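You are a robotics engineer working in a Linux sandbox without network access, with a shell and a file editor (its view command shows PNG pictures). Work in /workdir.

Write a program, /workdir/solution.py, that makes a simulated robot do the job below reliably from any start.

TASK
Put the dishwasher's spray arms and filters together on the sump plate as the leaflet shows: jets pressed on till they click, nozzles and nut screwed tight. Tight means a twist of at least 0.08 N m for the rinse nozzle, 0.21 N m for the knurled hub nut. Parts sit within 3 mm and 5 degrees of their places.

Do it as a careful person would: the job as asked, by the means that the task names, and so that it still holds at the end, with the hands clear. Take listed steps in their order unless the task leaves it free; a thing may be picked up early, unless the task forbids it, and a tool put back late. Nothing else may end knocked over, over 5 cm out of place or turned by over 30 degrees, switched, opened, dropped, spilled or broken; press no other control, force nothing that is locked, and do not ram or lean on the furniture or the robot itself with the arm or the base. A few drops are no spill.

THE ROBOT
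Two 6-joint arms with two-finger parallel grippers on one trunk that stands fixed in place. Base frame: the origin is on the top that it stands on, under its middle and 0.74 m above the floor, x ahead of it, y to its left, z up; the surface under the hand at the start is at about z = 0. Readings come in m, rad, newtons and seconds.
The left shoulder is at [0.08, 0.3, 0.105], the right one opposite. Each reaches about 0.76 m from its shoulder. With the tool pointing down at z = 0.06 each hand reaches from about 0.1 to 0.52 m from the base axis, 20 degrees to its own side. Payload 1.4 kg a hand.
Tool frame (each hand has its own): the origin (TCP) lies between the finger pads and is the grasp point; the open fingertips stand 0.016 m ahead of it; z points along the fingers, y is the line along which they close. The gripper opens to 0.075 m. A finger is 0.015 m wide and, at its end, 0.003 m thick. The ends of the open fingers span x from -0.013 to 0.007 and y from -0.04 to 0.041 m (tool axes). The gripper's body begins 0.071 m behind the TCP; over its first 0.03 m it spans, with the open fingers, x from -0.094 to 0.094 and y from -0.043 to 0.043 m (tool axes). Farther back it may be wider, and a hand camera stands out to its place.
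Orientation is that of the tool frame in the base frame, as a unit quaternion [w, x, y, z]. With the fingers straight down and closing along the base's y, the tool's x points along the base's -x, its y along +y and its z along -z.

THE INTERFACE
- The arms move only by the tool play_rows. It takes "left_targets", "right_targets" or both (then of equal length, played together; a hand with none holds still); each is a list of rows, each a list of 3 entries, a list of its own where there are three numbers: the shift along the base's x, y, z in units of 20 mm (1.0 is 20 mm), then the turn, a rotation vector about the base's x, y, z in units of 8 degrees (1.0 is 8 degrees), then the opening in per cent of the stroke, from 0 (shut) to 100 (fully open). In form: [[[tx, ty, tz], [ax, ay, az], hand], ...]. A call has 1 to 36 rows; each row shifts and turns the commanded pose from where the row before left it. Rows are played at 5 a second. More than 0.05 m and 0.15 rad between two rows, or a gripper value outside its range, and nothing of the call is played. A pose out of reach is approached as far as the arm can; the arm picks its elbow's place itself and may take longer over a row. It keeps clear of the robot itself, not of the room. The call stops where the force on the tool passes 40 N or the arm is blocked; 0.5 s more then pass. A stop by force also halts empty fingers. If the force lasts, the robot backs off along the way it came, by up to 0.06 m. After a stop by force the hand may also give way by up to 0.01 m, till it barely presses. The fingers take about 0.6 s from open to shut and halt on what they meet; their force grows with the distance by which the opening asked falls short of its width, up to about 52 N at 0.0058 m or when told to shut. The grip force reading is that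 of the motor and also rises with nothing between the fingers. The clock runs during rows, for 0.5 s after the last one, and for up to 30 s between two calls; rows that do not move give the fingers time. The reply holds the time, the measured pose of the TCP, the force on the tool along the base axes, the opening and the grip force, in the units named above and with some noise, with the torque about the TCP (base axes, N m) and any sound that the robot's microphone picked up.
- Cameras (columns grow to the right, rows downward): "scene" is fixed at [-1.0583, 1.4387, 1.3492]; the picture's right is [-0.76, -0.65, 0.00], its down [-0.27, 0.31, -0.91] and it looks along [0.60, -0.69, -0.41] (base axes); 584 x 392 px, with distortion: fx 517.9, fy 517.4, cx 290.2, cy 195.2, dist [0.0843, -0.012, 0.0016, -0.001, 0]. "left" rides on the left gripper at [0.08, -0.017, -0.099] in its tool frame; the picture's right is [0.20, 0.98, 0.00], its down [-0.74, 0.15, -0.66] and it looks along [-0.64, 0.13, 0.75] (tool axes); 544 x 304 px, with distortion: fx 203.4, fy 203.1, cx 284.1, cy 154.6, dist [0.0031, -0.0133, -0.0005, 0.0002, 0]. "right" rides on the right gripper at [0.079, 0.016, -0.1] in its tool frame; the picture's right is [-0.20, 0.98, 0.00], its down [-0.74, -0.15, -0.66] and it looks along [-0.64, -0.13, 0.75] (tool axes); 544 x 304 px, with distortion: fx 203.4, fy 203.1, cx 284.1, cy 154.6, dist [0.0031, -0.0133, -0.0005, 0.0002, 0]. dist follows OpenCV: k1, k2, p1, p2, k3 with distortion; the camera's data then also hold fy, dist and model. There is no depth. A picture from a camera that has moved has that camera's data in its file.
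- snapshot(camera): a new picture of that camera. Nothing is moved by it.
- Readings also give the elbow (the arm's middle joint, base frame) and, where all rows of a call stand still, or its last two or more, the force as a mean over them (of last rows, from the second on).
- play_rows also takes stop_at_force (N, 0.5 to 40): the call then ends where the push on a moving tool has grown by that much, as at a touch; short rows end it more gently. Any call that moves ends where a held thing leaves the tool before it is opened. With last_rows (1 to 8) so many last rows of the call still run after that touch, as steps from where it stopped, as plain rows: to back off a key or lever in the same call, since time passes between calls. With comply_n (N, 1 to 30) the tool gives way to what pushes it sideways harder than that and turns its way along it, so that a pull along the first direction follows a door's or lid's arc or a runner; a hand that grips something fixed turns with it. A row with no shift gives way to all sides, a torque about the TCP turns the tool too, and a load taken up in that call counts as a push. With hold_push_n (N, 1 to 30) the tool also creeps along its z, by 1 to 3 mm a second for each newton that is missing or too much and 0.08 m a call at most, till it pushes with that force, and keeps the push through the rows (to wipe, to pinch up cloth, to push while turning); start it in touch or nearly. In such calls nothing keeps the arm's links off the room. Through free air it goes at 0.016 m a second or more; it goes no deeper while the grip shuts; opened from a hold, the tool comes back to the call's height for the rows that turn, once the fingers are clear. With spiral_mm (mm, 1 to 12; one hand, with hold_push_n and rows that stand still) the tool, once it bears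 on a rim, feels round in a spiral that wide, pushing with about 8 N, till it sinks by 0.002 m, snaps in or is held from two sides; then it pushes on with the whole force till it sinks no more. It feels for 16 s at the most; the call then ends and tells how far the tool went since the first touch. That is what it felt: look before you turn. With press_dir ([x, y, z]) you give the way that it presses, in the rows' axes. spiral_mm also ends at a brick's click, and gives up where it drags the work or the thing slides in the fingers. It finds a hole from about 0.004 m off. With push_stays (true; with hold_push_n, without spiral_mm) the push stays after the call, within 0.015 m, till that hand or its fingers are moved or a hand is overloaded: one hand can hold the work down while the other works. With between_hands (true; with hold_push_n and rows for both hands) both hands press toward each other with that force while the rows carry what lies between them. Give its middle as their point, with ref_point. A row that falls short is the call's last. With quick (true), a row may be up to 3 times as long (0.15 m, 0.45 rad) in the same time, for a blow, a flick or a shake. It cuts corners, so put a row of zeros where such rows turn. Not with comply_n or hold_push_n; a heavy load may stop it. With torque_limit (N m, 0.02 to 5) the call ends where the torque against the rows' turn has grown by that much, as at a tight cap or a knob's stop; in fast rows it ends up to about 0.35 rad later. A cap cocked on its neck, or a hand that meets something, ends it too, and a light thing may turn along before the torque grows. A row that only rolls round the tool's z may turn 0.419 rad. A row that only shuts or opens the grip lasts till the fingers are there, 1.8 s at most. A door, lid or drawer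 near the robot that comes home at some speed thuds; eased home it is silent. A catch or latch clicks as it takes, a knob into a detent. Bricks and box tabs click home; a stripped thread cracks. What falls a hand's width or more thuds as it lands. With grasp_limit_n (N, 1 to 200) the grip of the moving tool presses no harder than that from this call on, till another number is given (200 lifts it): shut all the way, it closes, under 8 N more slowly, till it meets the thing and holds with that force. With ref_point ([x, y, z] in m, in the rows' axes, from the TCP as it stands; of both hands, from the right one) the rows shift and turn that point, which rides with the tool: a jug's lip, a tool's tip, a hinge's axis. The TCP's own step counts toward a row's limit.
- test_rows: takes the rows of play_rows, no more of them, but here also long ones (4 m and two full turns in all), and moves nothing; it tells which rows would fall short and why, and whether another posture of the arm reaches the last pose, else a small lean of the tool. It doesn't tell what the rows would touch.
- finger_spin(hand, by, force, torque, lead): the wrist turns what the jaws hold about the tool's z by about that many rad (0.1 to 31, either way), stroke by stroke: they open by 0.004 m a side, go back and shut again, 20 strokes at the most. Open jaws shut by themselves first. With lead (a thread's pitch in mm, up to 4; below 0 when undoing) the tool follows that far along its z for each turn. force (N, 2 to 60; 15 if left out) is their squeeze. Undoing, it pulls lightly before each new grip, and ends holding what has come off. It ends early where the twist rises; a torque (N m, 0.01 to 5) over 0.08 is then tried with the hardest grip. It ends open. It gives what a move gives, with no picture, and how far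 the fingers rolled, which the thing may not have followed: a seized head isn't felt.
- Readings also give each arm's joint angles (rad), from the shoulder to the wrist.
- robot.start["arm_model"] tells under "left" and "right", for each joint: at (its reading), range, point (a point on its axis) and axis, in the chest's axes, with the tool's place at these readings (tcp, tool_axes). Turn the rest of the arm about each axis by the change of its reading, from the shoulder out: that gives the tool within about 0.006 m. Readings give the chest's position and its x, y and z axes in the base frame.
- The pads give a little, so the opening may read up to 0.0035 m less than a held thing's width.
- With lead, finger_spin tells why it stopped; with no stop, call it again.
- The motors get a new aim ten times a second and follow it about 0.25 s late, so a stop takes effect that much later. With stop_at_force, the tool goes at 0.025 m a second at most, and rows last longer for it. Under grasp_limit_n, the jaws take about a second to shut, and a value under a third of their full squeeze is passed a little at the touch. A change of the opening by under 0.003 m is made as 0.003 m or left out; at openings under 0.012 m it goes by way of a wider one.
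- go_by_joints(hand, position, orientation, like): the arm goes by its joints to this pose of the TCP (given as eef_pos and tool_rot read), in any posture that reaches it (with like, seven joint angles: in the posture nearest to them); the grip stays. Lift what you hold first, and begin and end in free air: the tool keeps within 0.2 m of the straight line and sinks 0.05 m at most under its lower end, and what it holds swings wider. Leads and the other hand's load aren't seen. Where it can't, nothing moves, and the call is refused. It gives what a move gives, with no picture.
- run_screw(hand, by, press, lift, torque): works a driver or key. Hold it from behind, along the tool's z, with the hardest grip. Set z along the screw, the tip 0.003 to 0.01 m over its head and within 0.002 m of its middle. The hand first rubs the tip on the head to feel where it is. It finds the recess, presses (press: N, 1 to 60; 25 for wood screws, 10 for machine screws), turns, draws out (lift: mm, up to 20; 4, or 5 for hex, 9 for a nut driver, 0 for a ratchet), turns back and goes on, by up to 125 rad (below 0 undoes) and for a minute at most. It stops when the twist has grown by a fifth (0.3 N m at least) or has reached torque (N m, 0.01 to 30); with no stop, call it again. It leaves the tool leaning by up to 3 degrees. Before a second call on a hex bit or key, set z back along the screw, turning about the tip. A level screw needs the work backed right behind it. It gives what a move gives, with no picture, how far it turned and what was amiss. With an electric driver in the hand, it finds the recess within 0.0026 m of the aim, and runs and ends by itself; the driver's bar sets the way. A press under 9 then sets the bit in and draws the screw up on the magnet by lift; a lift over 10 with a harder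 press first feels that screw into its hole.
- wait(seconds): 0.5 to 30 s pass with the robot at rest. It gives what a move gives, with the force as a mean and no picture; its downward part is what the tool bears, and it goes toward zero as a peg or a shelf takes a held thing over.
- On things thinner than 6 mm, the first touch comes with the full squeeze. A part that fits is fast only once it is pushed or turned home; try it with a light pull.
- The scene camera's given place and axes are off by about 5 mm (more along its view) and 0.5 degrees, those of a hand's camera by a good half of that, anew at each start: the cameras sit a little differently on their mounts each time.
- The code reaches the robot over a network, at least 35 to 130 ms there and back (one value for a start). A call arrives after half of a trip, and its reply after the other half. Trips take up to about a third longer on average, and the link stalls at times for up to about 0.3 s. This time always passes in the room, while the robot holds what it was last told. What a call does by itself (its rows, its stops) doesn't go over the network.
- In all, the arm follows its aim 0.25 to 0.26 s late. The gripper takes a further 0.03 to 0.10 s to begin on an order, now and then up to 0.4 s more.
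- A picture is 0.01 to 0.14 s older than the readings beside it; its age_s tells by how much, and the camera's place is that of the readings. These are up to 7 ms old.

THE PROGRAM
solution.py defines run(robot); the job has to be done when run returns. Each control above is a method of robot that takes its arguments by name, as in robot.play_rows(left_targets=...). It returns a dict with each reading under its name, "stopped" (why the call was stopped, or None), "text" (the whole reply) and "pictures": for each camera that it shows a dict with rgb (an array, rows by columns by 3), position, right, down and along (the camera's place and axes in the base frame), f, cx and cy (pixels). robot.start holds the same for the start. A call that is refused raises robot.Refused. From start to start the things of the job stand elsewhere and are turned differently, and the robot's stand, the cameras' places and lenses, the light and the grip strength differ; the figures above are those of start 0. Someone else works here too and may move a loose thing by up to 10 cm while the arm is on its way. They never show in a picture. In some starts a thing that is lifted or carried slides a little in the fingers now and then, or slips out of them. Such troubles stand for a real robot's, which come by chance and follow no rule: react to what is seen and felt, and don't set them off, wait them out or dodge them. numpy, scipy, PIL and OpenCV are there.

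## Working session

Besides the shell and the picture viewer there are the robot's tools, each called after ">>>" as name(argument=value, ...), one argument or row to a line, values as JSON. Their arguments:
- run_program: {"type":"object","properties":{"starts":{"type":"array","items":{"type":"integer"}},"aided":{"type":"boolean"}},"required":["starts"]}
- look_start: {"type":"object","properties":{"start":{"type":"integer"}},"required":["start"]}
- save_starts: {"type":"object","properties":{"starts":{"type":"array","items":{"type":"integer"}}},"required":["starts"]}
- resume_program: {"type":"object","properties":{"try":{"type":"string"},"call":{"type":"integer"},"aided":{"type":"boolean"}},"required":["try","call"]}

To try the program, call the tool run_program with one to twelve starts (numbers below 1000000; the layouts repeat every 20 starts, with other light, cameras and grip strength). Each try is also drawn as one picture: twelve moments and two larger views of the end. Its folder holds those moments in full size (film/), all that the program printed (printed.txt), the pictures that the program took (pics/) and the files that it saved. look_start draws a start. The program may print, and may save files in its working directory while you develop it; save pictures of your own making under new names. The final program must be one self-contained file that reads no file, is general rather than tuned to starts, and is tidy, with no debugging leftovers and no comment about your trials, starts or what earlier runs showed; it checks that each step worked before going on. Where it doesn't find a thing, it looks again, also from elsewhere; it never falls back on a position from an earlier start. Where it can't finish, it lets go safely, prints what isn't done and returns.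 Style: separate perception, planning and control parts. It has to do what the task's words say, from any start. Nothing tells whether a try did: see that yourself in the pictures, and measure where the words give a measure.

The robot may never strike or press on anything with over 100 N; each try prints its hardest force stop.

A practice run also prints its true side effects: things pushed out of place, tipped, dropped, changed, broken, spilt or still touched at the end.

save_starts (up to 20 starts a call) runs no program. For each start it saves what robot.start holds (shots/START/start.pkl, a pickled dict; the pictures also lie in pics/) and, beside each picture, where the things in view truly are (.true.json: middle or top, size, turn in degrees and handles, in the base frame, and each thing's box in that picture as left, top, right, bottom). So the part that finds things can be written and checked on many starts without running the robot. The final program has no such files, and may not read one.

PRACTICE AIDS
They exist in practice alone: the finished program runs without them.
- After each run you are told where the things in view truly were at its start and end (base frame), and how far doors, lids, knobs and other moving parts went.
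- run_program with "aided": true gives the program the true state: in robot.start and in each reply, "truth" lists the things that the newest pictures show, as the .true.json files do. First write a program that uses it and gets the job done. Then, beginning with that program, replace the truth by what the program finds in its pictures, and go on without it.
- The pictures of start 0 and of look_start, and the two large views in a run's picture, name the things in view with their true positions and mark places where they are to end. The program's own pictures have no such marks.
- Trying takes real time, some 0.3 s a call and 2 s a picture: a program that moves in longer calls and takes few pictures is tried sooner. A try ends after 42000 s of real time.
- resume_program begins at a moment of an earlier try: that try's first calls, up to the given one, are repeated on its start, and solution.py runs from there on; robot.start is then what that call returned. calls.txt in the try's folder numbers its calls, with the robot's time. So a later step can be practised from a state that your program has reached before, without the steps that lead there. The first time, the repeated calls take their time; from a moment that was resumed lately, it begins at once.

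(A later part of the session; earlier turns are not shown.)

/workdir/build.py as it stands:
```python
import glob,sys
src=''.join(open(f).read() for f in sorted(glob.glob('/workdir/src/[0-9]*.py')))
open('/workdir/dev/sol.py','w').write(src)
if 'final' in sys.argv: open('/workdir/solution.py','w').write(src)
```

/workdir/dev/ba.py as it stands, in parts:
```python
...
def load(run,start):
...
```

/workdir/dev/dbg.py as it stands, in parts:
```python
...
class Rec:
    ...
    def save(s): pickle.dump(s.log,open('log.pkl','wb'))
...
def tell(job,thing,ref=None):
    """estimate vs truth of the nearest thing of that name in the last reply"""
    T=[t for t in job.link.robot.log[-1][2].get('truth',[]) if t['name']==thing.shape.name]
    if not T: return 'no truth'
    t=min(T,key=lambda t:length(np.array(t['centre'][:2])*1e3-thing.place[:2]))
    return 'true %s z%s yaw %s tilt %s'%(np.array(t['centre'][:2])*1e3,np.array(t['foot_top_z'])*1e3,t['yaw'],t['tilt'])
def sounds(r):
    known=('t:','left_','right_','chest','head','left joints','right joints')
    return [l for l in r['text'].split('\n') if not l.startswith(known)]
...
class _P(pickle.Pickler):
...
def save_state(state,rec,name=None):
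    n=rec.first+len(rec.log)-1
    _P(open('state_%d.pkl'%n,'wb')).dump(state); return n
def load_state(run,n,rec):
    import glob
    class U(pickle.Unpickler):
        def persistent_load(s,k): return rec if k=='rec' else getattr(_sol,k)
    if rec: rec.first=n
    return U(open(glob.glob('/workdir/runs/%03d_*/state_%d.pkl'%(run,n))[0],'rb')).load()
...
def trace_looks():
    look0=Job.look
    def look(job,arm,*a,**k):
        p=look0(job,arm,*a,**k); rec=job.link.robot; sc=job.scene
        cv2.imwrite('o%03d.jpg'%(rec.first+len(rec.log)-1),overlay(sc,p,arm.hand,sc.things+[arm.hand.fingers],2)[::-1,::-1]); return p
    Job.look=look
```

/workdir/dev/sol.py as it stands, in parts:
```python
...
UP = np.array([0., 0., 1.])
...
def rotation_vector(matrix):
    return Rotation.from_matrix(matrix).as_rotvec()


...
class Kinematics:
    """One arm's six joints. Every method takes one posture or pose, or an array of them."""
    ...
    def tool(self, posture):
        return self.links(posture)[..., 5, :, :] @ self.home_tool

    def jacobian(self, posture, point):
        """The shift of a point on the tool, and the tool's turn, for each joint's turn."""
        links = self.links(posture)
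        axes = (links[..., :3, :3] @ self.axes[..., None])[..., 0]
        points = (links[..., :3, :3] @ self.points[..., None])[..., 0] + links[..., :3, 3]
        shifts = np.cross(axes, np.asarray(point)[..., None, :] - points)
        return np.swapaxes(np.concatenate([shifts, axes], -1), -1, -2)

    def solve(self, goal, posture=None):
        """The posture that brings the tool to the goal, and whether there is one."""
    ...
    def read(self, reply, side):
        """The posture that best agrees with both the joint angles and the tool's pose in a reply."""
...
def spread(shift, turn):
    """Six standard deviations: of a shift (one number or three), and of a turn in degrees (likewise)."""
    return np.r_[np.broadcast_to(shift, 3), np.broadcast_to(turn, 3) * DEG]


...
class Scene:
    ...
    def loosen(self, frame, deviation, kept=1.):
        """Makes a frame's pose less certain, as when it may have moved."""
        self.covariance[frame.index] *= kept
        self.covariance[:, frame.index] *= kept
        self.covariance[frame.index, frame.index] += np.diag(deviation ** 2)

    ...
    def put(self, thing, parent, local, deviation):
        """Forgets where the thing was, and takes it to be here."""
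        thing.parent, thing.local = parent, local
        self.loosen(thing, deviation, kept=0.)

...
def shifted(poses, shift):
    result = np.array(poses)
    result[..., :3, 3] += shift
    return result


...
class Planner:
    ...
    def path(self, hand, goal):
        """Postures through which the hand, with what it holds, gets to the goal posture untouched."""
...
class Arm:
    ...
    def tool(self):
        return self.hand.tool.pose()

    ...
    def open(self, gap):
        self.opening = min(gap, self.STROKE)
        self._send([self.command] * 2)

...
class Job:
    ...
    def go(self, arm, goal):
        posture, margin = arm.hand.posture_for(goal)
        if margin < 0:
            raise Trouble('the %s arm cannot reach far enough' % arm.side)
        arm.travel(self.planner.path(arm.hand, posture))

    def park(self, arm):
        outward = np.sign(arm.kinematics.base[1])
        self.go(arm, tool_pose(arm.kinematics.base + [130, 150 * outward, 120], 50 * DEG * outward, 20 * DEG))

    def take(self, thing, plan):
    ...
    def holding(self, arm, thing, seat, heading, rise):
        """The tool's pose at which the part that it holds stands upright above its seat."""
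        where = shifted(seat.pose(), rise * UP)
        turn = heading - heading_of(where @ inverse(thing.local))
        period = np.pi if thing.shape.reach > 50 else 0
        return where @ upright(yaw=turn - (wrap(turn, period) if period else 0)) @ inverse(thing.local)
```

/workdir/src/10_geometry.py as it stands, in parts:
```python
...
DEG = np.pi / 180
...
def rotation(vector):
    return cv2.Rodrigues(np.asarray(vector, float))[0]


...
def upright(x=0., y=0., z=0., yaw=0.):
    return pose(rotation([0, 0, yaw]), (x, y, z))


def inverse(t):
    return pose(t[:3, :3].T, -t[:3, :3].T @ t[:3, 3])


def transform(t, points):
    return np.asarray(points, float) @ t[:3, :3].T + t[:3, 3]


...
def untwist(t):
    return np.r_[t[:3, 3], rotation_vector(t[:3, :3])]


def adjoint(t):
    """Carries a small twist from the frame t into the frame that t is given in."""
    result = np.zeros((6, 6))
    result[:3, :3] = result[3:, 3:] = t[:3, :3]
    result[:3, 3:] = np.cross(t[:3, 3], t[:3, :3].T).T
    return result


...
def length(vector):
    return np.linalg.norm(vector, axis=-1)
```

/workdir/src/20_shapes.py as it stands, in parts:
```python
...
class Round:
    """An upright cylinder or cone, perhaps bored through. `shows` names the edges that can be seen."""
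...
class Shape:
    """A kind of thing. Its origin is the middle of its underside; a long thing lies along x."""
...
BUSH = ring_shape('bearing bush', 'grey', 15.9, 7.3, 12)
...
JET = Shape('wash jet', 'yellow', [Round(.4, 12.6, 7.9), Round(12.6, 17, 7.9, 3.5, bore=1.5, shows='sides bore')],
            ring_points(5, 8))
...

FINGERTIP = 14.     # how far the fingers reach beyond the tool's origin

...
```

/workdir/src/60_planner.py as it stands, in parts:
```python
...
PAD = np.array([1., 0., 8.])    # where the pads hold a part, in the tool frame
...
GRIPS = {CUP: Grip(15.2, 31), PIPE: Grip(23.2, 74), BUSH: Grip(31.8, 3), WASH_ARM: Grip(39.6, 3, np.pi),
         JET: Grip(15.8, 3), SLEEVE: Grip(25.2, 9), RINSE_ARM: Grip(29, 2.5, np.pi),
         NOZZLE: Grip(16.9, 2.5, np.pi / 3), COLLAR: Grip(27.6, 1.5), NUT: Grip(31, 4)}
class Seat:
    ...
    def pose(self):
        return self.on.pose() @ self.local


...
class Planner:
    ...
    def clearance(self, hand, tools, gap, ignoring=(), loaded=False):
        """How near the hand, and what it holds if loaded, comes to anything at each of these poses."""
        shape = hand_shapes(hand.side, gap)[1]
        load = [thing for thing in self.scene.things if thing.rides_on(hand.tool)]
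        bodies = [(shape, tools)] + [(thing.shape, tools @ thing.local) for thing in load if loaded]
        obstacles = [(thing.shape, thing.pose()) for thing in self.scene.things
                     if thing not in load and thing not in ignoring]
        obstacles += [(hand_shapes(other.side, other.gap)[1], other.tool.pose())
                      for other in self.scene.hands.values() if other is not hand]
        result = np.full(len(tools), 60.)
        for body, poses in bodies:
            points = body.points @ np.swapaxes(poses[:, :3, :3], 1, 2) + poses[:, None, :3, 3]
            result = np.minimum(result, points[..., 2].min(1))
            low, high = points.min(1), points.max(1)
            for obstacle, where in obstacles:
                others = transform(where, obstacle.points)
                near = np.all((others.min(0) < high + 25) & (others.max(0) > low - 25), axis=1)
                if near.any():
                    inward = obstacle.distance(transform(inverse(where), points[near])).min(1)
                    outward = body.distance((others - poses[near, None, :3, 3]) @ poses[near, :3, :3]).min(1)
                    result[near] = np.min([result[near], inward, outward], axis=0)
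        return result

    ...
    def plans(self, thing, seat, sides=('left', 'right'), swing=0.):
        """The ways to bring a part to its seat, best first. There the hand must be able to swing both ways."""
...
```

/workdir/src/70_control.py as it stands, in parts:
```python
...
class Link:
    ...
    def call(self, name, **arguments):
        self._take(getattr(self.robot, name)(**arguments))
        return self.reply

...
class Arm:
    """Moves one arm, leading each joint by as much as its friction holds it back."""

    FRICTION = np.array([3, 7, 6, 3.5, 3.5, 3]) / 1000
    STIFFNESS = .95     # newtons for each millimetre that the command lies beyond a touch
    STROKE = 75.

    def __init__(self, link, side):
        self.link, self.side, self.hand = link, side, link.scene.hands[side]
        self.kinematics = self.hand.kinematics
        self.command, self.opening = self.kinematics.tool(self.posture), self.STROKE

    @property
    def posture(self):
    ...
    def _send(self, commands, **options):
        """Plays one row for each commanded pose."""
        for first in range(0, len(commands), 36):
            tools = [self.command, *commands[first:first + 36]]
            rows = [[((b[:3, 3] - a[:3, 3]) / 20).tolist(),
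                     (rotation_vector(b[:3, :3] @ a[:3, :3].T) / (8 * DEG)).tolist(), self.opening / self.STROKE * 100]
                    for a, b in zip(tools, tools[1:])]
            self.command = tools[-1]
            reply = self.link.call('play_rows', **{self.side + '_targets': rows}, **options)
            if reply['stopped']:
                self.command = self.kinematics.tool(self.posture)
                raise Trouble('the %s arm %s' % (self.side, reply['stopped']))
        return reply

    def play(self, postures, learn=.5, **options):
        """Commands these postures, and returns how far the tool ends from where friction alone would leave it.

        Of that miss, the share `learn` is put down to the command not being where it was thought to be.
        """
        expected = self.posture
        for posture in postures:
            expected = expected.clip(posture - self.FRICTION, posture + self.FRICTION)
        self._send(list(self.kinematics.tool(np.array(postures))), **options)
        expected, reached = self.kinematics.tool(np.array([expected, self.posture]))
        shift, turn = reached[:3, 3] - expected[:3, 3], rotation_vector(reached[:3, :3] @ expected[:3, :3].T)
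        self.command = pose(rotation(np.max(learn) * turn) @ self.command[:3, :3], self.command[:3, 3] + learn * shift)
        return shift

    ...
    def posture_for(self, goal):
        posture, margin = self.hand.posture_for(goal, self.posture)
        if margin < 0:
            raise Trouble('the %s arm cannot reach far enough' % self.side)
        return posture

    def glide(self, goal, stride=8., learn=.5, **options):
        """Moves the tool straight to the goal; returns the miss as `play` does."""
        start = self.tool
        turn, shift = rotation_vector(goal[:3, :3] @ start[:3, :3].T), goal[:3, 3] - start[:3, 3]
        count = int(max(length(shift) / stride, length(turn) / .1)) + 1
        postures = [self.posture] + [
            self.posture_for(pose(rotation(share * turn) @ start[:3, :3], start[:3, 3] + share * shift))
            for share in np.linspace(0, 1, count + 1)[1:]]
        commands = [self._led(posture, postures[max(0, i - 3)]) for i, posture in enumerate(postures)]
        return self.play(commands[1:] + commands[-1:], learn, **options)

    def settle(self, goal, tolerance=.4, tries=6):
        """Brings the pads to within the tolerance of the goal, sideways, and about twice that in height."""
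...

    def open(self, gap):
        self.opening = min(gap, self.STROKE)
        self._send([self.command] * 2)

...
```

>>> resume_program(
  try="011_start1",
  call=260,
  aided=true,
)

```text
start 1: the program crashed; ended at 368 s after 90 calls; force stops 0; side effects: wash jet3 is still touched; picture: runs/012_start1/film.png
truly, at the start (base frame, m): sump plate middle [0.32, -0.02, 0.07], turned -90.0 degrees; filter cup middle [0.45, 0.345, 0.025], turned -90.0 degrees; filter cup middle [0.445, -0.335, 0.025], turned -90.0 degrees; overflow pipe middle [0.445, -0.402, 0.051], turned -90.0 degrees; bearing bush middle [0.388, 0.368, 0.01], turned -90.0 degrees; wash arm middle [0.35, 0.228, 0.017], turned 0.0 degrees; spacer sleeve middle [0.377, 0.276, 0.016], turned 1.0 degrees; rinse arm middle [0.35, -0.265, 0.015], turned 0.0 degrees; top collar middle [0.342, -0.317, 0.008], turned -54.0 degrees; knurled hub nut middle [0.36, -0.404, 0.012], turned -90.0 degrees; wash jet middle [0.242, 0.37, 0.013], turned -90.0 degrees; wash jet middle [0.242, 0.315, 0.013], turned -90.0 degrees; wash jet middle [0.288, 0.37, 0.013], turned -90.0 degrees; wash jet middle [0.288, 0.315, 0.013], turned -90.0 degrees; wash jet middle [0.334, 0.37, 0.013], turned -90.0 degrees; wash jet middle [0.334, 0.315, 0.013], turned -90.0 degrees
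truly, at the end (base frame, m): sump plate middle [0.32, -0.02, 0.07], turned -90.0 degrees; filter cup middle [0.284, 0.053, 0.029], turned -90.0 degrees; filter cup middle [0.284, -0.093, 0.029], turned -90.0 degrees; overflow pipe middle [0.377, -0.152, 0.055], turned -45.0 degrees; bearing bush middle [0.32, -0.021, 0.058], turned -160.0 degrees; wash arm middle [0.32, -0.02, 0.079], turned -109.0 degrees; spacer sleeve middle [0.377, 0.276, 0.016], turned 1.0 degrees; rinse arm middle [0.35, -0.265, 0.015], turned 0.0 degrees; top collar middle [0.342, -0.317, 0.008], turned -54.0 degrees; knurled hub nut middle [0.36, -0.404, 0.012], turned -90.0 degrees; wash jet middle [0.356, 0.086, 0.077], turned -142.0 degrees; wash jet middle [0.288, 0.37, 0.013], turned -90.0 degrees; wash jet middle [0.345, 0.055, 0.081], turned -139.0 degrees; wash jet middle [0.334, 0.37, 0.013], turned -90.0 degrees; wash jet middle [0.335, 0.025, 0.087], turned -128.0 degrees; rinse nozzle middle [0.245, -0.342, 0.013], turned -90.0 degrees
 7 []
   press [ 1.24 -0.47 -8.14] F [ 1.2  0.  16.2] [333.  58.] z[73. 93.] yaw -138.0 tilt 7 .] yaw -100.0 tilt 7 []
   press [ 2.04  0.01 -8.59] F [ 0.2  0.6 17.1] [334.  58.] z[73. 92.] yaw -139.0 tilt 8 .] yaw -100.0 tilt 7 []
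   press [ 3.52 -0.02 -8.87] F [-0.9  2.4 19.1] [335.  58.] z[73. 92.] yaw -139.0 tilt 7 .] yaw -101.0 tilt 7 []
   press [ 4.09 -0.69 -9.08] F [-0.4  1.8 22.4] [336.  58.] z[73. 92.] yaw -139.0 tilt 7 .] yaw -102.0 tilt 7 []
   press [ 5.96 -1.16 -9.6 ] F [-2.2  2.8 23.8] [338.  58.] z[73. 91.] yaw -139.0 tilt 7 .] yaw -103.0 tilt 8 []
   press [  8.32  -1.21 -12.07] F [-1.3  2.2 26.7] [341.  57.] z[72. 91.] yaw -139.0 tilt 6 .] yaw -105.0 tilt 8 []
   press [  8.37  -1.82 -15.17] F [-1.9  3.1 26.8] [342.  57.] z[72. 91.] yaw -139.0 tilt 6 .] yaw -107.0 tilt 8 []
   press [ 10.98  -2.67 -15.65] F [-2.1  3.8 28.5] [345.  55.] z[71. 91.] yaw -139.0 tilt 6 .] yaw -108.0 tilt 8 ['heard: snap']
Traceback (most recent call last):
  File "solution.py", line 30, in run
    A.glide(A.tool,learn=0); A.glide(top(20)); sc.loosen(wash,spread(.4,(.5,.5,3))); sc.loosen(j,spread((.2,.2,2),1)); job.look(A); print('after',j.local[:3,3],tell(job,j),tell(job,wash),tell(job,plate))
    ~~~~~~~^^^^^^^^^^^^^^^^
  File "/workdir/dev/sol.py", line 1117, in glide
    return self.play(commands[1:] + commands[-1:], learn, **options)
           ~~~~~~~~~^^^^^^^^^^^^^^^^^^^^^^^^^^^^^^^^^^^^^^^^^^^^^^^^
  File "/workdir/dev/sol.py", line 1081, in play
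    self._send(list(self.kinematics.tool(np.array(postures))), **options)
    ~~~~~~~~~~^^^^^^^^^^^^^^^^^^^^^^^^^^^^^^^^^^^^^^^^^^^^^^^^^^^^^^^^^^^
  File "/workdir/dev/sol.py", line 1067, in _send
    reply = self.link.call('play_rows', **{self.side + '_targets': rows}, **options)
  File "/workdir/dev/sol.py", line 1028, in call
    self._take(getattr(self.robot, name)(**arguments))
               ~~~~~~~~~~~~~~~~~~~~~~~~~^^^^^^^^^^^^^
  File "/workdir/dev/dbg.py", line 24, in f
    r=getattr(s.robot,n)(**k); s.log.append((n,k,s.strip(r))); return r
Refused: row 1 steps farther than a row can; nothing moved
```

```bash
cd /workdir; cat runs/012*/printed.txt | cut -c1-260
```

```text
z 12 h 0 [(0, 160, "bot's body"), (15, 190, "bot's body"), (30, 200, "bot's body"), (45, 190, "bot's body")]
z 12 h 45 [(0, 90, "bot's body"), (15, 110, "bot's body"), (30, 120, "bot's body"), (45, 120, "bot's body")]
z 12 h 90 [(0, 100, "bot's body"), (15, 100, "bot's body"), (30, 100, "bot's body"), (45, ['row 12: joint 6 at its end (1 is at the shoulder)'])]
z 12 h -90 [(0, 100, "bot's body"), (15, 100, "bot's body"), (30, 100, "bot's body"), (45, ['row 12: joint 6 at its end (1 is at the shoulder)'])]
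z 100 h 0 [(0, 90, "bot's body"), (15, 120, "bot's body"), (30, 180, "bot's body"), (45, 220, "bot's body")]
z 100 h 45 [(0, 80, "bot's body"), (15, 80, "bot's body"), (30, ['row 27: joint 4 at its end (1 is at the shoulder)']), (45, ['row 24: joint 4 at its end (1 is at the shoulder)'])]
z 100 h 90 [(0, 80, "bot's body"), (15, ['row 26: joint 4 at its end (1 is at the shoulder)']), (30, ['row 22: joint 4 at its end (1 is at the shoulder)']), (45, ['row 12: joint 4, 6 at its end (1 is at the shoulder)'])]
z 100 h -90 [(0, 80, "bot's body"), (15, ['row 26: joint 4 at its end (1 is at the shoulder)']), (30, ['row 22: joint 4 at its end (1 is at the shoulder)']), (45, ['row 12: joint 4, 6 at its end (1 is at the shoulder)'])]
z 190 h 0 [(0, ['row 1: joint 4 at its end (1 is at the shoulder)']), (15, ['row 23: joint 4 at its end (1 is at the shoulder)']), (30, []), (45, [])]
z 190 h 45 [(0, ['row 1: joint 4 at its end (1 is at the shoulder)']), (15, ['row 20: joint 4 at its end (1 is at the shoulder)']), (30, ['row 21: joint 4 at its end (1 is at the shoulder)']), (45, ['row 20: joint 4 at its end (1 is at the shoulder)'])]
z 190 h 90 [(0, ['row 1: joint 4 at its end (1 is at the shoulder)']), (15, ['row 1: joint 4 at its end (1 is at the shoulder)']), (30, ['row 1: joint 4 at its end (1 is at the shoulder)']), (45, ['row 1: joint 4 at its end (1 is at the shoulder)'])]
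z 190 h -90 [(0, ['row 1: joint 4 at its end (1 is at the shoulder)']), (15, ['row 1: joint 4 at its end (1 is at the shoulder)']), (30, ['row 1: joint 4 at its end (1 is at the shoulder)']), (45, ['row 1: joint 4 at its end (1 is at the shoulder)'])]
jet [110.78  -0.16  18.2 ] true [324.  91.] z[ 83. 100.] yaw -130.0 tilt 0 call 313
   press [ 1.35 -0.28 -1.39] F [ 2.4 -1.4  0.5] [324.  91.] z[79. 97.] yaw -129.0 tilt 2 5.] yaw -92.0 tilt 2 []
   press [ 1.36 -0.02 -6.25] F [ 1.2 -1.   3.6] [324.  92.] z[74. 93.] yaw -129.0 tilt 5 1.] yaw -92.0 tilt 5 []
   press [ 1.28  0.26 -7.59] F [ 2.6 -1.5  5. ] [324.  92.] z[73. 92.] yaw -129.0 tilt 5 3.] yaw -92.0 tilt 5 []
   press [ 2.09  0.43 -9.35] F [ 1.1 -0.8  7. ] [325.  92.] z[71. 90.] yaw -129.0 tilt 6 5.] yaw -93.0 tilt 6 []
   press [  2.16   0.22 -10.69] F [ 2.1 -1.6  9.5] [326.  92.] z[70. 89.] yaw -129.0 tilt 8 6.] yaw -93.0 tilt 7 []
   press [  4.11  -0.1  -11.52] F [ 2.4 -1.5 12.5] [328.  92.] z[69. 88.] yaw -129.0 tilt 8 7.] yaw -94.0 tilt 7 []
   press [  6.36  -0.24 -12.64] F [ 1.9 -0.9 13.4] [331.  92.] z[68. 88.] yaw -129.0 tilt 8 8.] yaw -96.0 tilt 7 []
   press [  8.    -0.65 -12.96] F [ 1.   0.7 15.1] [333.  92.] z[68. 87.] yaw -130.0 tilt 8 8.] yaw -97.0 tilt 8 []
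   press [  8.57  -0.48 -13.61] F [-0.1  2.1 17.9] [333.  92.] z[67. 87.] yaw -130.0 tilt 8 9.] yaw -97.0 tilt 8 []
   press [  9.65  -0.88 -14.27] F [-0.1  0.8 20.4] [334.  91.] z[67. 86.] yaw -130.0 tilt 8 9.] yaw -97.0 tilt 8 ['heard: snap']
after [110.71  -0.16  17.6 ] true [334.  89.] z[82. 99.] yaw -130.0 tilt 0 true [320. -21.] z[64. 90.] yaw -97.0 tilt 0 true [320. -20.] z[  0. 139.] yaw -90.0 tilt 0
jet [77.47 -0.14 18.5 ] true [330.  57.] z[ 83. 100.] yaw -140.0 tilt 0 call 335
   press [ 0.28  0.34 -2.99] F [ 1.4 -1.2  1.7] [330.  58.] z[78. 96.] yaw -139.0 tilt 4 0.] yaw -97.0 tilt 4 []
   press [-0.11  0.2  -4.51] F [ 2.9 -2.3  5.3] [330.  58.] z[76. 95.] yaw -139.0 tilt 5 2.] yaw -97.0 tilt 5 []
   press [ 0.03  0.68 -5.34] F [ 2.9 -2.1  8.5] [330.  58.] z[75. 94.] yaw -139.0 tilt 5 3.] yaw -98.0 tilt 6 []
   press [ 0.04  0.59 -6.22] F [ 2.1 -2.1  9.4] [330.  58.] z[75. 94.] yaw -139.0 tilt 6 5.] yaw -98.0 tilt 6 []
   press [ 0.51  0.18 -6.72] F [ 1.6 -0.7 10.3] [331.  58.] z[75. 93.] yaw -139.0 tilt 5 5.] yaw -98.0 tilt 6 []
   press [ 0.51 -0.24 -7.81] F [ 0.  -0.5 12.3] [332.  58.] z[74. 93.] yaw -138.0 tilt 7 6.] yaw -99.0 tilt 7 []
   press [ 1.24 -0.47 -8.14] F [ 1.2  0.  16.2] [333.  58.] z[73. 93.] yaw -138.0 tilt 7 .] yaw -100.0 tilt 7 []
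   press [ 2.04  0.01 -8.59] F [ 0.2  0.6 17.1] [334.  58.] z[73. 92.] yaw -139.0 tilt 8 .] yaw -100.0 tilt 7 []
   press [ 3.52 -0.02 -8.87] F [-0.9  2.4 19.1] [335.  58.] z[73. 92.] yaw -139.0 tilt 7 .] yaw -101.0 tilt 7 []
   press [ 4.09 -0.69 -9.08] F [-0.4  1.8 22.4] [336.  58.] z[73. 92.] yaw -139.0 tilt 7 .] yaw -102.0 tilt 7 []
   press [ 5.96 -1.16 -9.6 ] F [-2.2  2.8 23.8] [338.  58.] z[73. 91.] yaw -139.0 tilt 7 .] yaw -103.0 tilt 8 []
   press [  8.32  -1.21 -12.07] F [-1.3  2.2 26.7] [341.  57.] z[72. 91.] yaw -139.0 tilt 6 .] yaw -105.0 tilt 8 []
   press [  8.37  -1.82 -15.17] F [-1.9  3.1 26.8] [342.  57.] z[72. 91.] yaw -139.0 tilt 6 .] yaw -107.0 tilt 8 []
   press [ 10.98  -2.67 -15.65] F [-2.1  3.8 28.5] [345.  55.] z[71. 91.] yaw -139.0 tilt 6 .] yaw -108.0 tilt 8 ['heard: snap']
Traceback (most recent call last):
  File "solution.py", line 30, in run
    A.glide(A.tool,learn=0); A.glide(top(20)); sc.loosen(wash,spread(.4,(.5,.5,3))); sc.loosen(j,spread((.2,.2,2),1)); job.look(A); print('after',j.local[:3,3],tell(job,j),tell(job,wash),tell(job,plate))
    ~~~~~~~^^^^^^^^^^^^^^^^
  File "/workdir/dev/sol.py", line 1117, in glide
    return self.play(commands[1:] + commands[-1:], learn, **options)
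           ~~~~~~~~~^^^^^^^^^^^^^^^^^^^^^^^^^^^^^^^^^^^^^^^^^^^^^^^^
  File "/workdir/dev/sol.py", line 1081, in play
    self._send(list(self.kinematics.tool(np.array(postures))), **options)
    ~~~~~~~~~~^^^^^^^^^^^^^^^^^^^^^^^^^^^^^^^^^^^^^^^^^^^^^^^^^^^^^^^^^^^
  File "/workdir/dev/sol.py", line 1067, in _send
    reply = self.link.call('play_rows', **{self.side + '_targets': rows}, **options)
  File "/workdir/dev/sol.py", line 1028, in call
    self._take(getattr(self.robot, name)(**arguments))
               ~~~~~~~~~~~~~~~~~~~~~~~~~^^^^^^^^^^^^^
  File "/workdir/dev/dbg.py", line 24, in f
    r=getattr(s.robot,n)(**k); s.log.append((n,k,s.strip(r))); return r
Refused: row 1 steps farther than a row can; nothing moved
```

```bash
cd /workdir
cat > tmp/k3.py <<'EOF'
import sys; sys.path.insert(0,'dev')
from dbg import *
log=pickle.load(open('runs/012_start1/log.pkl','rb')); st=pickle.load(open('runs/011_start1/log.pkl','rb'))[0][2]; K=Kinematics(st,'left')
i0=[i for i,x in enumerate(log) if x[0]=='play_rows' and len(x[1]['left_targets'])==2 and abs(x[1]['left_targets'][0][0][2]+.15)<1e-6]
c=None
for i in i0:
    if i-1 not in i0: q0=K.read(log[i-1][2],'left'); c=K.tool(q0); print()
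    r=log[i][2]; c=shifted(c,-6*UP); qc=K.solve(c,q0)[0]; q=K.read(r,'left')
    J=K.jacobian(q,K.tool(q)[:3,3]); tau=J[:3].T@np.array(r['left_wrist_force'])/1e3+J[3:].T@np.array(r['left_torque'])
    print('dq',((qc-q)*1e3).round(0),'tau',-tau,'dx',c[:3,3]-K.tool(q)[:3,3],'rot',rotation_vector(c[:3,:3]@K.tool(q)[:3,:3].T)*1e3,'M',r['left_torque'])
EOF
python3 tmp/k3.py
```

```text
dq [ 1.  2.  6. -1. -0.  1.] tau [ 0.12  0.12  0.77  0.65 -0.06 -0.01] dx [-1.17  0.33 -1.86] rot [ 3.58  5.63 -0.02] M [0.02, 0.0, 0.01]
dq [ 1.  1. 11. -7. -0.  2.] tau [-0.03  1.09  1.17  0.26  0.01 -0.01] dx [-1.13  0.14 -3.01] rot [2.54 4.35 0.58] M [0.05, 0.0, 0.0]
dq [  2.   8.  21. -19.  -1.   1.] tau [ 0.12  1.52  1.85  0.57  0.02 -0.01] dx [-0.97 -0.14 -7.58] rot [ 4.97  8.42 -0.36] M [0.0, 0.04, 0.0]
dq [  3.  17.  26. -23.   0.   3.] tau [ 0.04  2.18  1.94  0.17  0.04 -0.05] dx [ -1.67  -0.32 -11.66] rot [11.26 16.04 -0.25] M [0.02, 0.0, 0.03]
dq [  2.  30.  27. -25.  -1.   4.] tau [ 0.    2.92  2.83  0.41  0.08 -0.04] dx [ -1.61  -0.17 -16.13] rot [18.12 26.89  1.02] M [0.04, 0.04, 0.01]
dq [  5.  39.  36. -29.  -1.   6.] tau [ 0.1   3.92  3.67  0.49  0.07 -0.04] dx [ -3.43   0.12 -21.07] rot [25.59 37.89  1.48] M [0.01, 0.01, 0.02]
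dq [  7.  42.  51. -39.  -2.  10.] tau [0.1  4.25 3.73 0.33 0.04 0.03] dx [ -5.58   0.25 -25.8 ] rot [29.26 45.63  3.33] M [0.01, -0.01, -0.04]
dq [  6.  62.  47. -33.  -8.  10.] tau [ 0.4   4.84  3.84  0.03 -0.07  0.02] dx [ -7.02   0.58 -31.1 ] rot [37.34 67.79  3.58] M [-0.04, -0.02, 0.01]
dq [  7.  73.  54. -42.  -8.  12.] tau [ 0.52  5.67  4.06 -0.43 -0.17  0.08] dx [ -7.51   0.39 -36.29] rot [42.29 75.09  4.2 ] M [0.03, 0.0, -0.03]
dq [  7.  83.  62. -50.  -8.  13.] tau [ 0.19  6.52  4.95 -0.18  0.04  0.01] dx [ -8.51   0.76 -41.47] rot [47.73 83.42  5.15] M [-0.01, -0.01, -0.01]

dq [ 0. -0.  1. -0.  0.  0.] tau [ 0.02  0.51  0.76  0.36 -0.01 -0.04] dx [-0.09 -0.02 -0.05] rot [ 0.09 -0.19 -0.16] M [0.05, 0.02, 0.02]
dq [ -1.   1.  16. -16.  -0.  -0.] tau [ 0.04  1.74  2.04  0.74  0.04 -0.02] dx [ 0.3   0.09 -4.5 ] rot [0.53 1.03 0.56] M [0.02, 0.02, -0.01]
dq [  0.  10.  24. -26.  -1.   0.] tau [ 0.1   2.79  2.73  0.61  0.02 -0.01] dx [ 0.21 -0.44 -9.54] rot [ 4.96  7.05 -0.22] M [0.05, 0.03, -0.01]
dq [  0.  21.  30. -32.  -0.   0.] tau [-0.09  3.11  2.82  0.47  0.15 -0.04] dx [  0.25  -0.43 -14.51] rot [11.18 14.42 -0.22] M [0.02, 0.05, -0.01]
dq [  1.  35.  31. -32.  -0.   0.] tau [ 0.2   3.47  2.82  0.23 -0.01 -0.02] dx [ -0.14  -0.14 -19.77] rot [21.36 26.25 -0.17] M [0.02, -0.02, 0.02]
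dq [  0.  44.  38. -40.   1.   0.] tau [-0.1   4.15  2.99 -0.11  0.17 -0.08] dx [ -0.1    0.2  -24.56] rot [27.32 32.04  0.09] M [0.0, 0.0, 0.04]
dq [  1.  51.  50. -52.   1.   4.] tau [ 0.3   5.48  4.09 -0.    0.01 -0.02] dx [ -0.79   0.38 -30.1 ] rot [32.13 37.86  3.16] M [0.01, 0.0, 0.02]
dq [  2.  67.  50. -54.  -0.   5.] tau [ 0.21  5.82  4.11 -0.2   0.02  0.01] dx [ -1.5   -0.17 -35.41] rot [39.41 49.96  2.66] M [0.01, -0.04, 0.0]
dq [  4.  77.  59. -61.  -2.   9.] tau [ 0.44  6.51  4.16 -0.66 -0.08  0.06] dx [ -2.9   -0.19 -40.93] rot [44.92 59.76  5.04] M [0.01, -0.04, -0.01]
dq [  3.  85.  71. -73.  -3.  11.] tau [ 0.35  7.62  5.16 -0.49  0.01  0.07] dx [ -3.44   0.41 -46.59] rot [49.03 66.8   7.75] M [0.0, 0.01, -0.05]
dq [  4.  99.  73. -73.  -5.  12.] tau [ 0.17  8.17  5.13 -0.86  0.03  0.12] dx [ -5.2    0.8  -51.79] rot [57.41 81.03  7.45] M [0.02, -0.05, -0.09]
dq [  6. 104.  79. -75.  -7.  15.] tau [ 0.28  9.22  6.19 -0.53  0.02  0.05] dx [ -7.47   0.86 -55.15] rot [61.01 89.17  8.3 ] M [0.0, -0.06, -0.03]
dq [  3. 111.  80. -80. -10.  16.] tau [ 0.39  9.28  6.   -0.72 -0.04  0.07] dx [ -7.5    1.44 -57.97] rot [61.15 94.57 11.14] M [-0.02, -0.08, -0.03]
dq [  4. 124.  84. -79. -14.  16.] tau [ 0.54  9.93  6.4  -0.74 -0.11  0.09] dx [ -9.99   2.22 -63.18] rot [ 68.72 110.51   9.64] M [-0.03, -0.08, -0.03]
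```

```bash
cd /workdir
python3 - <<'EOF'
p='/workdir/src/70_control.py'; s=open(p).read()
s=s.replace('''    STIFFNESS = .95     # newtons for each millimetre that the command lies beyond a touch
''','''    STIFFNESS = np.array([80, 80, 80, 10, 10, 10]) * 1000     # in newton millimetres a radian
''')
s=s.replace('''        for first in range(0, len(commands), 36):
            tools = [self.command, *commands[first:first + 36]]
            rows = [[((b[:3, 3] - a[:3, 3]) / 20).tolist(),
                     (rotation_vector(b[:3, :3] @ a[:3, :3].T) / (8 * DEG)).tolist(), self.opening / self.STROKE * 100]
                    for a, b in zip(tools, tools[1:])]
            self.command = tools[-1]
            reply = self.link.call('play_rows', **{self.side + '_targets': rows}, **options)
            if reply['stopped']:
''','''        rows = []
        for command in commands:
            shift, turn = difference(command, self.command)
            count = int(max(length(shift) / 48, length(turn) / .145)) + 1
            rows += count * [[(shift / count / 20).tolist(), (turn / count / (8 * DEG)).tolist(),
                              self.opening / self.STROKE * 100]]
            self.command = command
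        for first in range(0, len(rows), 36):
            reply = self.link.call('play_rows', **{self.side + '_targets': rows[first:first + 36]}, **options)
            if reply['stopped']:
''')
s=s.replace('''        expected, reached = self.kinematics.tool(np.array([expected, self.posture]))
        shift, turn = reached[:3, 3] - expected[:3, 3], rotation_vector(reached[:3, :3] @ expected[:3, :3].T)
        self.command = pose(rotation(np.max(learn) * turn) @ self.command[:3, :3], self.command[:3, 3] + learn * shift)
''','''        shift, turn = difference(*self.kinematics.tool(np.array([self.posture, expected])))
        self.command = moved(self.command, learn * shift, np.max(learn) * turn)
''')
s=s.replace('''        turn, shift = rotation_vector(goal[:3, :3] @ start[:3, :3].T), goal[:3, 3] - start[:3, 3]
''','''        shift, turn = difference(goal, start)
''')
s=s.replace('''        postures = [self.posture] + [
            self.posture_for(pose(rotation(share * turn) @ start[:3, :3], start[:3, 3] + share * shift))
            for share in np.linspace(0, 1, count + 1)[1:]]
''','''        postures = [self.posture] + [self.posture_for(moved(start, share * shift, share * turn))
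                                     for share in np.linspace(0, 1, count + 1)[1:]]
''')
s=s.replace('''    def open(self, gap):''','''    def loaded(self, goal, force, torque=np.zeros(3)):
        """The posture to command, so that the pads stay at the goal and there exert a force and a torque."""
        posture = self.posture_for(goal)
        true = posture + self.hand.joints.offsets
        jacobian = self.kinematics.jacobian(true, transform(self.kinematics.tool(true), PAD))
        return posture + np.r_[force, torque] @ jacobian / self.STIFFNESS

    def open(self, gap):''')
open(p,'w').write(s)
p='/workdir/src/10_geometry.py'; s=open(p).read()
s=s.replace('''def adjoint(t):''','''def moved(t, shift, turn):
    """A pose shifted along, and turned about, the axes of the frame that it is given in."""
    return pose(rotation(turn) @ t[:3, :3], t[:3, 3] + shift)


def difference(t, start):
    """The shift and the turn that move the start to t."""
    return t[:3, 3] - start[:3, 3], rotation_vector(t[:3, :3] @ start[:3, :3].T)


def turned(t, point, turn):
    """A pose turned about a point."""
    return pose(rotation(turn), point) @ pose(place=-point) @ t


def adjoint(t):''')
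open(p,'w').write(s)
p='/workdir/src/60_planner.py'; s=open(p).read()
s=s.replace('''        result = np.full(len(tools), 60.)
''','''        obstacles += [(SHOULDER, upright(*other.kinematics.base[:2])) for other in self.scene.hands.values()]
        result = np.full(len(tools), 60.)
''')
open(p,'w').write(s)
p='/workdir/src/20_shapes.py'; s=open(p).read()
s=s.replace('''FINGERTIP = 14. ''','''SHOULDER = Shape('shoulder', 'dark', [Round(0, 160, 66)], [])
FINGERTIP = 14. ''')
open(p,'w').write(s)
EOF
python3 build.py
cat > solution.py <<'EOF'
import sys; sys.path.insert(0,'/workdir/dev')
from dbg import *
trace_looks()
RESUME=(11,260); UPTO=13
def press(job,A,c,seat,level):
    sc=job.scene; x=seat.local[0,3]; arm=seat.on.pose()
    tipped=turned(level,transform(arm,[np.sign(x)*12,0,8.5]),arm[:3,1]*np.sign(x)*5.5*DEG)
    A.glide(tipped,3,learn=0); drift=np.zeros(3)
    for F in range(6,38,3):
        miss=transform(A.tool,PAD)-transform(tipped,PAD); drift=drift*[1,1,0]+miss*[-.5,-.5,1]
        q=A.loaded(shifted(tipped,drift),-F*UP); A.play([q,q],learn=0); s=sounds(job.link.reply)
        print('   press',F,transform(A.tool,PAD)-transform(tipped,PAD),'F',A.force,tell(job,c)[5:],tell(job,seat.on)[-20:],s)
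        if s: break
    A.play([A.loaded(shifted(tipped,drift),-F*k*UP) for k in (.6,.3,0)],learn=0)
    A.glide(level,4,learn=0); A.settle(level,.8,2)
def run(robot):
    rec=Rec(robot)
    try:
        job,plate,seats,k0=load_state(*RESUME,rec); sc=job.scene
        one=lambda s:[t for t in sc.things if t.shape is s and t.parent is None]
        for k,seat in list(enumerate(seats))[k0:UPTO]:
            print('STEP',k,'state',save_state((job,plate,seats,k),rec))
            c=sorted(one(seat.shape),key=lambda t:length(t.place-seat.pose()[:3,3]))[0]
            plan=job.planner.plans(c,seat)[0]; A=job.arms[plan.side]
            for B in job.arms.values():
                if B is not A and abs(B.tool[1,3])<400: job.park(B)
            job.take(c,plan); print(c.shape.name,plan.side,round(plan.lean/DEG),'gap',A.hand.gap,'fit',round(c.fit,2),'held',transform(inverse(A.tool),c.place))
            G=lambda rise: job.holding(A,c,seat,plan.fitting,rise)
            job.go(A,G(seat.entry+12)); job.look(A); A.glide(G(seat.entry+3)); job.look(A); A.settle(G(seat.entry+3))
            print('  est',c.place,tell(job,c),'on',seat.on.place,tell(job,seat.on),round(c.fit,2),round(seat.on.fit,2))
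            if c.shape is JET:
                A.glide(G(1.5),2,learn=0); press(job,A,c,seat,G(1))
            else:
                rise=seat.entry+3; low=-4
                while rise>low:
                    rise=max(low,rise-12); m=A.glide(G(rise),4,learn=0)
                    print('   rise',rise,'at',c.place-seat.pose()[:3,3],'F',A.force,tell(job,c)[-28:],sounds(job.link.reply))
                    if m[2]>7: break
                A.glide(A.tool,learn=0)
            A.open(GRIPS[c.shape].width+10); sc.put(c,seat.on,seat.local,spread((.7,.7,1),(1,1,3)))
            sc.loosen(plate,spread((.5,.5,0),(0,0,.2)))
            if seat.on is not plate: sc.loosen(seat.on,spread(.3,(.5,.5,1)))
            A.glide(shifted(A.tool,max(seat.entry+8-8*(c.shape is BUSH),25)*UP),15); job.look(A)
            print('  placed',untwist(c.local)*[1,1,1,57,57,57],round(c.fit,2),tell(job,c),tell(job,seat.on))
        print('END state',save_state((job,plate,seats,UPTO),rec))
    finally: rec.save()
EOF
```

```text
(no output)
```

>>> resume_program(
  try="011_start1",
  call=260,
  aided=true,
)

```text
start 1: the program crashed; ended at 475 s after 120 calls; force stops 0; side effects: none; picture: runs/013_start1/film.png
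truly, at the start (base frame, m): sump plate middle [0.32, -0.02, 0.07], turned -90.0 degrees; filter cup middle [0.45, 0.345, 0.025], turned -90.0 degrees; filter cup middle [0.445, -0.335, 0.025], turned -90.0 degrees; overflow pipe middle [0.445, -0.402, 0.051], turned -90.0 degrees; bearing bush middle [0.388, 0.368, 0.01], turned -90.0 degrees; wash arm middle [0.35, 0.228, 0.017], turned 0.0 degrees; spacer sleeve middle [0.377, 0.276, 0.016], turned 1.0 degrees; rinse arm middle [0.35, -0.265, 0.015], turned 0.0 degrees; top collar middle [0.342, -0.317, 0.008], turned -54.0 degrees; knurled hub nut middle [0.36, -0.404, 0.012], turned -90.0 degrees; wash jet middle [0.242, 0.37, 0.013], turned -90.0 degrees; wash jet middle [0.242, 0.315, 0.013], turned -90.0 degrees; wash jet middle [0.288, 0.37, 0.013], turned -90.0 degrees; wash jet middle [0.288, 0.315, 0.013], turned -90.0 degrees; wash jet middle [0.334, 0.37, 0.013], turned -90.0 degrees; wash jet middle [0.334, 0.315, 0.013], turned -90.0 degrees
truly, at the end (base frame, m): sump plate middle [0.32, -0.02, 0.07], turned -90.0 degrees; filter cup middle [0.284, 0.053, 0.029], turned -90.0 degrees; filter cup middle [0.284, -0.093, 0.029], turned -90.0 degrees; overflow pipe middle [0.377, -0.152, 0.055], turned -45.0 degrees; bearing bush middle [0.32, -0.02, 0.058], turned -152.0 degrees; wash arm middle [0.32, -0.02, 0.077], turned -90.0 degrees; spacer sleeve middle [0.32, -0.021, 0.094], turned -45.0 degrees; rinse arm middle [0.35, -0.265, 0.015], turned 0.0 degrees; top collar middle [0.342, -0.317, 0.008], turned -54.0 degrees; knurled hub nut middle [0.36, -0.404, 0.012], turned -90.0 degrees; wash jet middle [0.32, -0.131, 0.09], turned 165.0 degrees; wash jet middle [0.321, 0.091, 0.092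], turned -121.0 degrees; wash jet middle [0.32, -0.098, 0.09], turned -151.0 degrees; wash jet middle [0.32, 0.058, 0.092], turned -132.0 degrees; wash jet middle [0.32, -0.065, 0.09], turned -151.0 degrees; wash jet middle [0.32, 0.025, 0.092], turned -109.0 degrees
ard: snap']
  placed [-78.23   0.15  17.56   0.29   0.5   -0.16] 0.54 true [319. -98.] z[82. 99.] yaw -151.0 tilt 0 true [320. -20.] z[64. 90.] yaw -90.0 tilt 0
STEP 10 state 320
wash jet left 25 gap 15.0 fit 0.38 held [ 6.11  0.11 17.1 ]
  est [ 319.75 -129.77   92.67] true [ 319. -131.] z[ 92. 109.] yaw 164.0 tilt 1 on [320.4  -19.3   64.48] true [320. -20.] z[64. 90.] yaw -90.0 tilt 0 0.45 0.62
   press 6 [-0.4   0.62  2.19] F [-2.2  3.2  1.1] [ 320. -132.] z[74. 92.] yaw 164.0 tilt 6 2.] yaw -90.0 tilt 5 []
   press 9 [-0.24  1.   -0.79] F [ 1.5 -2.8  7.5] [ 320. -132.] z[71. 90.] yaw 164.0 tilt 6 5.] yaw -90.0 tilt 6 []
   press 12 [-0.13  1.18 -2.26] F [ 1.8 -2.5 11.8] [ 320. -132.] z[70. 89.] yaw 164.0 tilt 6 6.] yaw -90.0 tilt 7 []
   press 15 [-0.9   0.76 -4.09] F [ 1.7 -2.  14.7] [ 320. -133.] z[69. 88.] yaw 164.0 tilt 6 7.] yaw -90.0 tilt 7 []
   press 18 [-0.76  1.29 -6.03] F [-1.3  1.3 16.1] [ 320. -132.] z[68. 87.] yaw 165.0 tilt 7 8.] yaw -90.0 tilt 8 ['heard: snap']
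  placed [-111.24   -0.14   17.16    0.69    0.34   -0.05] 0.44 true [ 320. -131.] z[82. 99.] yaw 165.0 tilt 0 true [320. -20.] z[64. 90.] yaw -90.0 tilt 0
STEP 11 state 353
spacer sleeve left 20 gap 23.8 fit 0.45 held [ 7.9  -0.09 23.92]
  est [319.39 -19.86 143.02] true [319. -21.] z[143. 167.] yaw -45.0 tilt 0 on [319.21 -19.82   0.66] true [320. -20.] z[  0. 139.] yaw -90.0 tilt 0 0.57 0.44
   rise 49.0 at [ 0.94 -1.3  49.65] F [ 2.2 -3.   1. ] [131. 155.] yaw -45.0 tilt 0 []
   rise 37.0 at [ 0.65 -0.92 38.65] F [ 2.5 -2.6  1.4] [120. 144.] yaw -45.0 tilt 0 []
   rise 25.0 at [ 0.88 -0.12 29.27] F [ 0.8 -1.3  0.3] [111. 135.] yaw -45.0 tilt 1 []
   rise 13.0 at [ 0.5  -0.56 14.06] F [ 0.6 -0.9  1.4] [ 96. 120.] yaw -45.0 tilt 0 []
   rise 1.0 at [0.98 0.19 2.86] F [ 0.9 -1.2  1.2] [ 84. 109.] yaw -45.0 tilt 0 []
   rise -4 at [ 0.53 -0.88  0.28] F [ 3.2 -3.1  2.8] [ 82. 106.] yaw -45.0 tilt 0 []
  placed [ 0.67  0.09 81.53  0.27  0.07  0.  ] 0.53 true [320. -21.] z[ 82. 106.] yaw -45.0 tilt 0 true [320. -20.] z[  0. 139.] yaw -90.0 tilt 0
STEP 12 state 380
Traceback (most recent call last):
  File "solution.py", line 24, in run
    plan=job.planner.plans(c,seat)[0]; A=job.arms[plan.side]
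         ~~~~~~~~~~~~~~~~~~~~~~~~~^^^
IndexError: list index out of range
```

```bash
cd /workdir; cat runs/013*/printed.txt | cut -c1-200; head -3 runs/013*/calls.txt
```

```text
STEP 8 state 260
wash jet left 15 gap 14.5 fit 0.46 held [ 3.9   0.09 18.57]
  est [318.34 -64.62  92.33] true [318. -65.] z[ 92. 109.] yaw -152.0 tilt 1 on [319.83 -19.96  64.37] true [320. -21.] z[64. 90.] yaw -92.0 tilt 0 0.49 0.5
   press 6 [-0.16 -0.03  1.55] F [-1.1  1.5  2.4] [319. -66.] z[79. 99.] yaw -152.0 tilt 6 1.] yaw -91.0 tilt 4 []
   press 9 [-0.31 -0.22  0.82] F [ 3.7 -3.6 10.7] [320. -67.] z[79. 98.] yaw -152.0 tilt 5 2.] yaw -91.0 tilt 5 []
   press 12 [-0.51  0.3  -0.74] F [ 1.4 -2.5 14.3] [319. -66.] z[78. 97.] yaw -152.0 tilt 5 2.] yaw -91.0 tilt 5 ['heard: snap']
  placed [-45.45  -0.07  17.34   0.3   -0.02  -0.17] 0.51 true [319. -65.] z[82. 99.] yaw -152.0 tilt 0 true [319. -20.] z[64. 90.] yaw -91.0 tilt 0
STEP 9 state 291
wash jet left 20 gap 14.5 fit 0.41 held [ 4.65 -0.12 17.61]
  est [318.34 -97.31  91.79] true [319. -98.] z[ 91. 108.] yaw -151.0 tilt 1 on [320.   -19.42  64.39] true [320. -20.] z[64. 90.] yaw -91.0 tilt 0 0.52 0.51
   press 6 [0.03 0.79 2.29] F [ 0.7 -1.7  4.3] [320. -99.] z[77. 95.] yaw -151.0 tilt 5 2.] yaw -90.0 tilt 5 []
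   press 9 [-0.93  0.07  0.79] F [ 1.8 -2.8  9.3] [320. -99.] z[76. 95.] yaw -151.0 tilt 5 3.] yaw -90.0 tilt 5 []
   press 12 [-0.32  0.27 -0.47] F [-0.1 -1.3 10.9] [320. -99.] z[75. 94.] yaw -151.0 tilt 5 4.] yaw -90.0 tilt 6 []
   press 15 [-0.24  0.38 -2.51] F [-0.4  0.2 14.8] [320. -99.] z[73. 92.] yaw -151.0 tilt 6 5.] yaw -90.0 tilt 6 ['heard: snap']
  placed [-78.23   0.15  17.56   0.29   0.5   -0.16] 0.54 true [319. -98.] z[82. 99.] yaw -151.0 tilt 0 true [320. -20.] z[64. 90.] yaw -90.0 tilt 0
STEP 10 state 320
wash jet left 25 gap 15.0 fit 0.38 held [ 6.11  0.11 17.1 ]
  est [ 319.75 -129.77   92.67] true [ 319. -131.] z[ 92. 109.] yaw 164.0 tilt 1 on [320.4  -19.3   64.48] true [320. -20.] z[64. 90.] yaw -90.0 tilt 0 0.45 0.62
   press 6 [-0.4   0.62  2.19] F [-2.2  3.2  1.1] [ 320. -132.] z[74. 92.] yaw 164.0 tilt 6 2.] yaw -90.0 tilt 5 []
   press 9 [-0.24  1.   -0.79] F [ 1.5 -2.8  7.5] [ 320. -132.] z[71. 90.] yaw 164.0 tilt 6 5.] yaw -90.0 tilt 6 []
   press 12 [-0.13  1.18 -2.26] F [ 1.8 -2.5 11.8] [ 320. -132.] z[70. 89.] yaw 164.0 tilt 6 6.] yaw -90.0 tilt 7 []
   press 15 [-0.9   0.76 -4.09] F [ 1.7 -2.  14.7] [ 320. -133.] z[69. 88.] yaw 164.0 tilt 6 7.] yaw -90.0 tilt 7 []
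   press 18 [-0.76  1.29 -6.03] F [-1.3  1.3 16.1] [ 320. -132.] z[68. 87.] yaw 165.0 tilt 7 8.] yaw -90.0 tilt 8 ['heard: snap']
  placed [-111.24   -0.14   17.16    0.69    0.34   -0.05] 0.44 true [ 320. -131.] z[82. 99.] yaw 165.0 tilt 0 true [320. -20.] z[64. 90.] yaw -90.0 tilt 0
STEP 11 state 353
spacer sleeve left 20 gap 23.8 fit 0.45 held [ 7.9  -0.09 23.92]
  est [319.39 -19.86 143.02] true [319. -21.] z[143. 167.] yaw -45.0 tilt 0 on [319.21 -19.82   0.66] true [320. -20.] z[  0. 139.] yaw -90.0 tilt 0 0.57 0.44
   rise 49.0 at [ 0.94 -1.3  49.65] F [ 2.2 -3.   1. ] [131. 155.] yaw -45.0 tilt 0 []
   rise 37.0 at [ 0.65 -0.92 38.65] F [ 2.5 -2.6  1.4] [120. 144.] yaw -45.0 tilt 0 []
   rise 25.0 at [ 0.88 -0.12 29.27] F [ 0.8 -1.3  0.3] [111. 135.] yaw -45.0 tilt 1 []
   rise 13.0 at [ 0.5  -0.56 14.06] F [ 0.6 -0.9  1.4] [ 96. 120.] yaw -45.0 tilt 0 []
   rise 1.0 at [0.98 0.19 2.86] F [ 0.9 -1.2  1.2] [ 84. 109.] yaw -45.0 tilt 0 []
   rise -4 at [ 0.53 -0.88  0.28] F [ 3.2 -3.1  2.8] [ 82. 106.] yaw -45.0 tilt 0 []
  placed [ 0.67  0.09 81.53  0.27  0.07  0.  ] 0.53 true [320. -21.] z[ 82. 106.] yaw -45.0 tilt 0 true [320. -20.] z[  0. 139.] yaw -90.0 tilt 0
STEP 12 state 380
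Traceback (most recent call last):
  File "solution.py", line 24, in run
    plan=job.planner.plans(c,seat)[0]; A=job.arms[plan.side]
         ~~~~~~~~~~~~~~~~~~~~~~~~~^^^
IndexError: list index out of range
1 2.3 s play_rows
2 2.4 s snapshot
3 5.4 s play_rows
```

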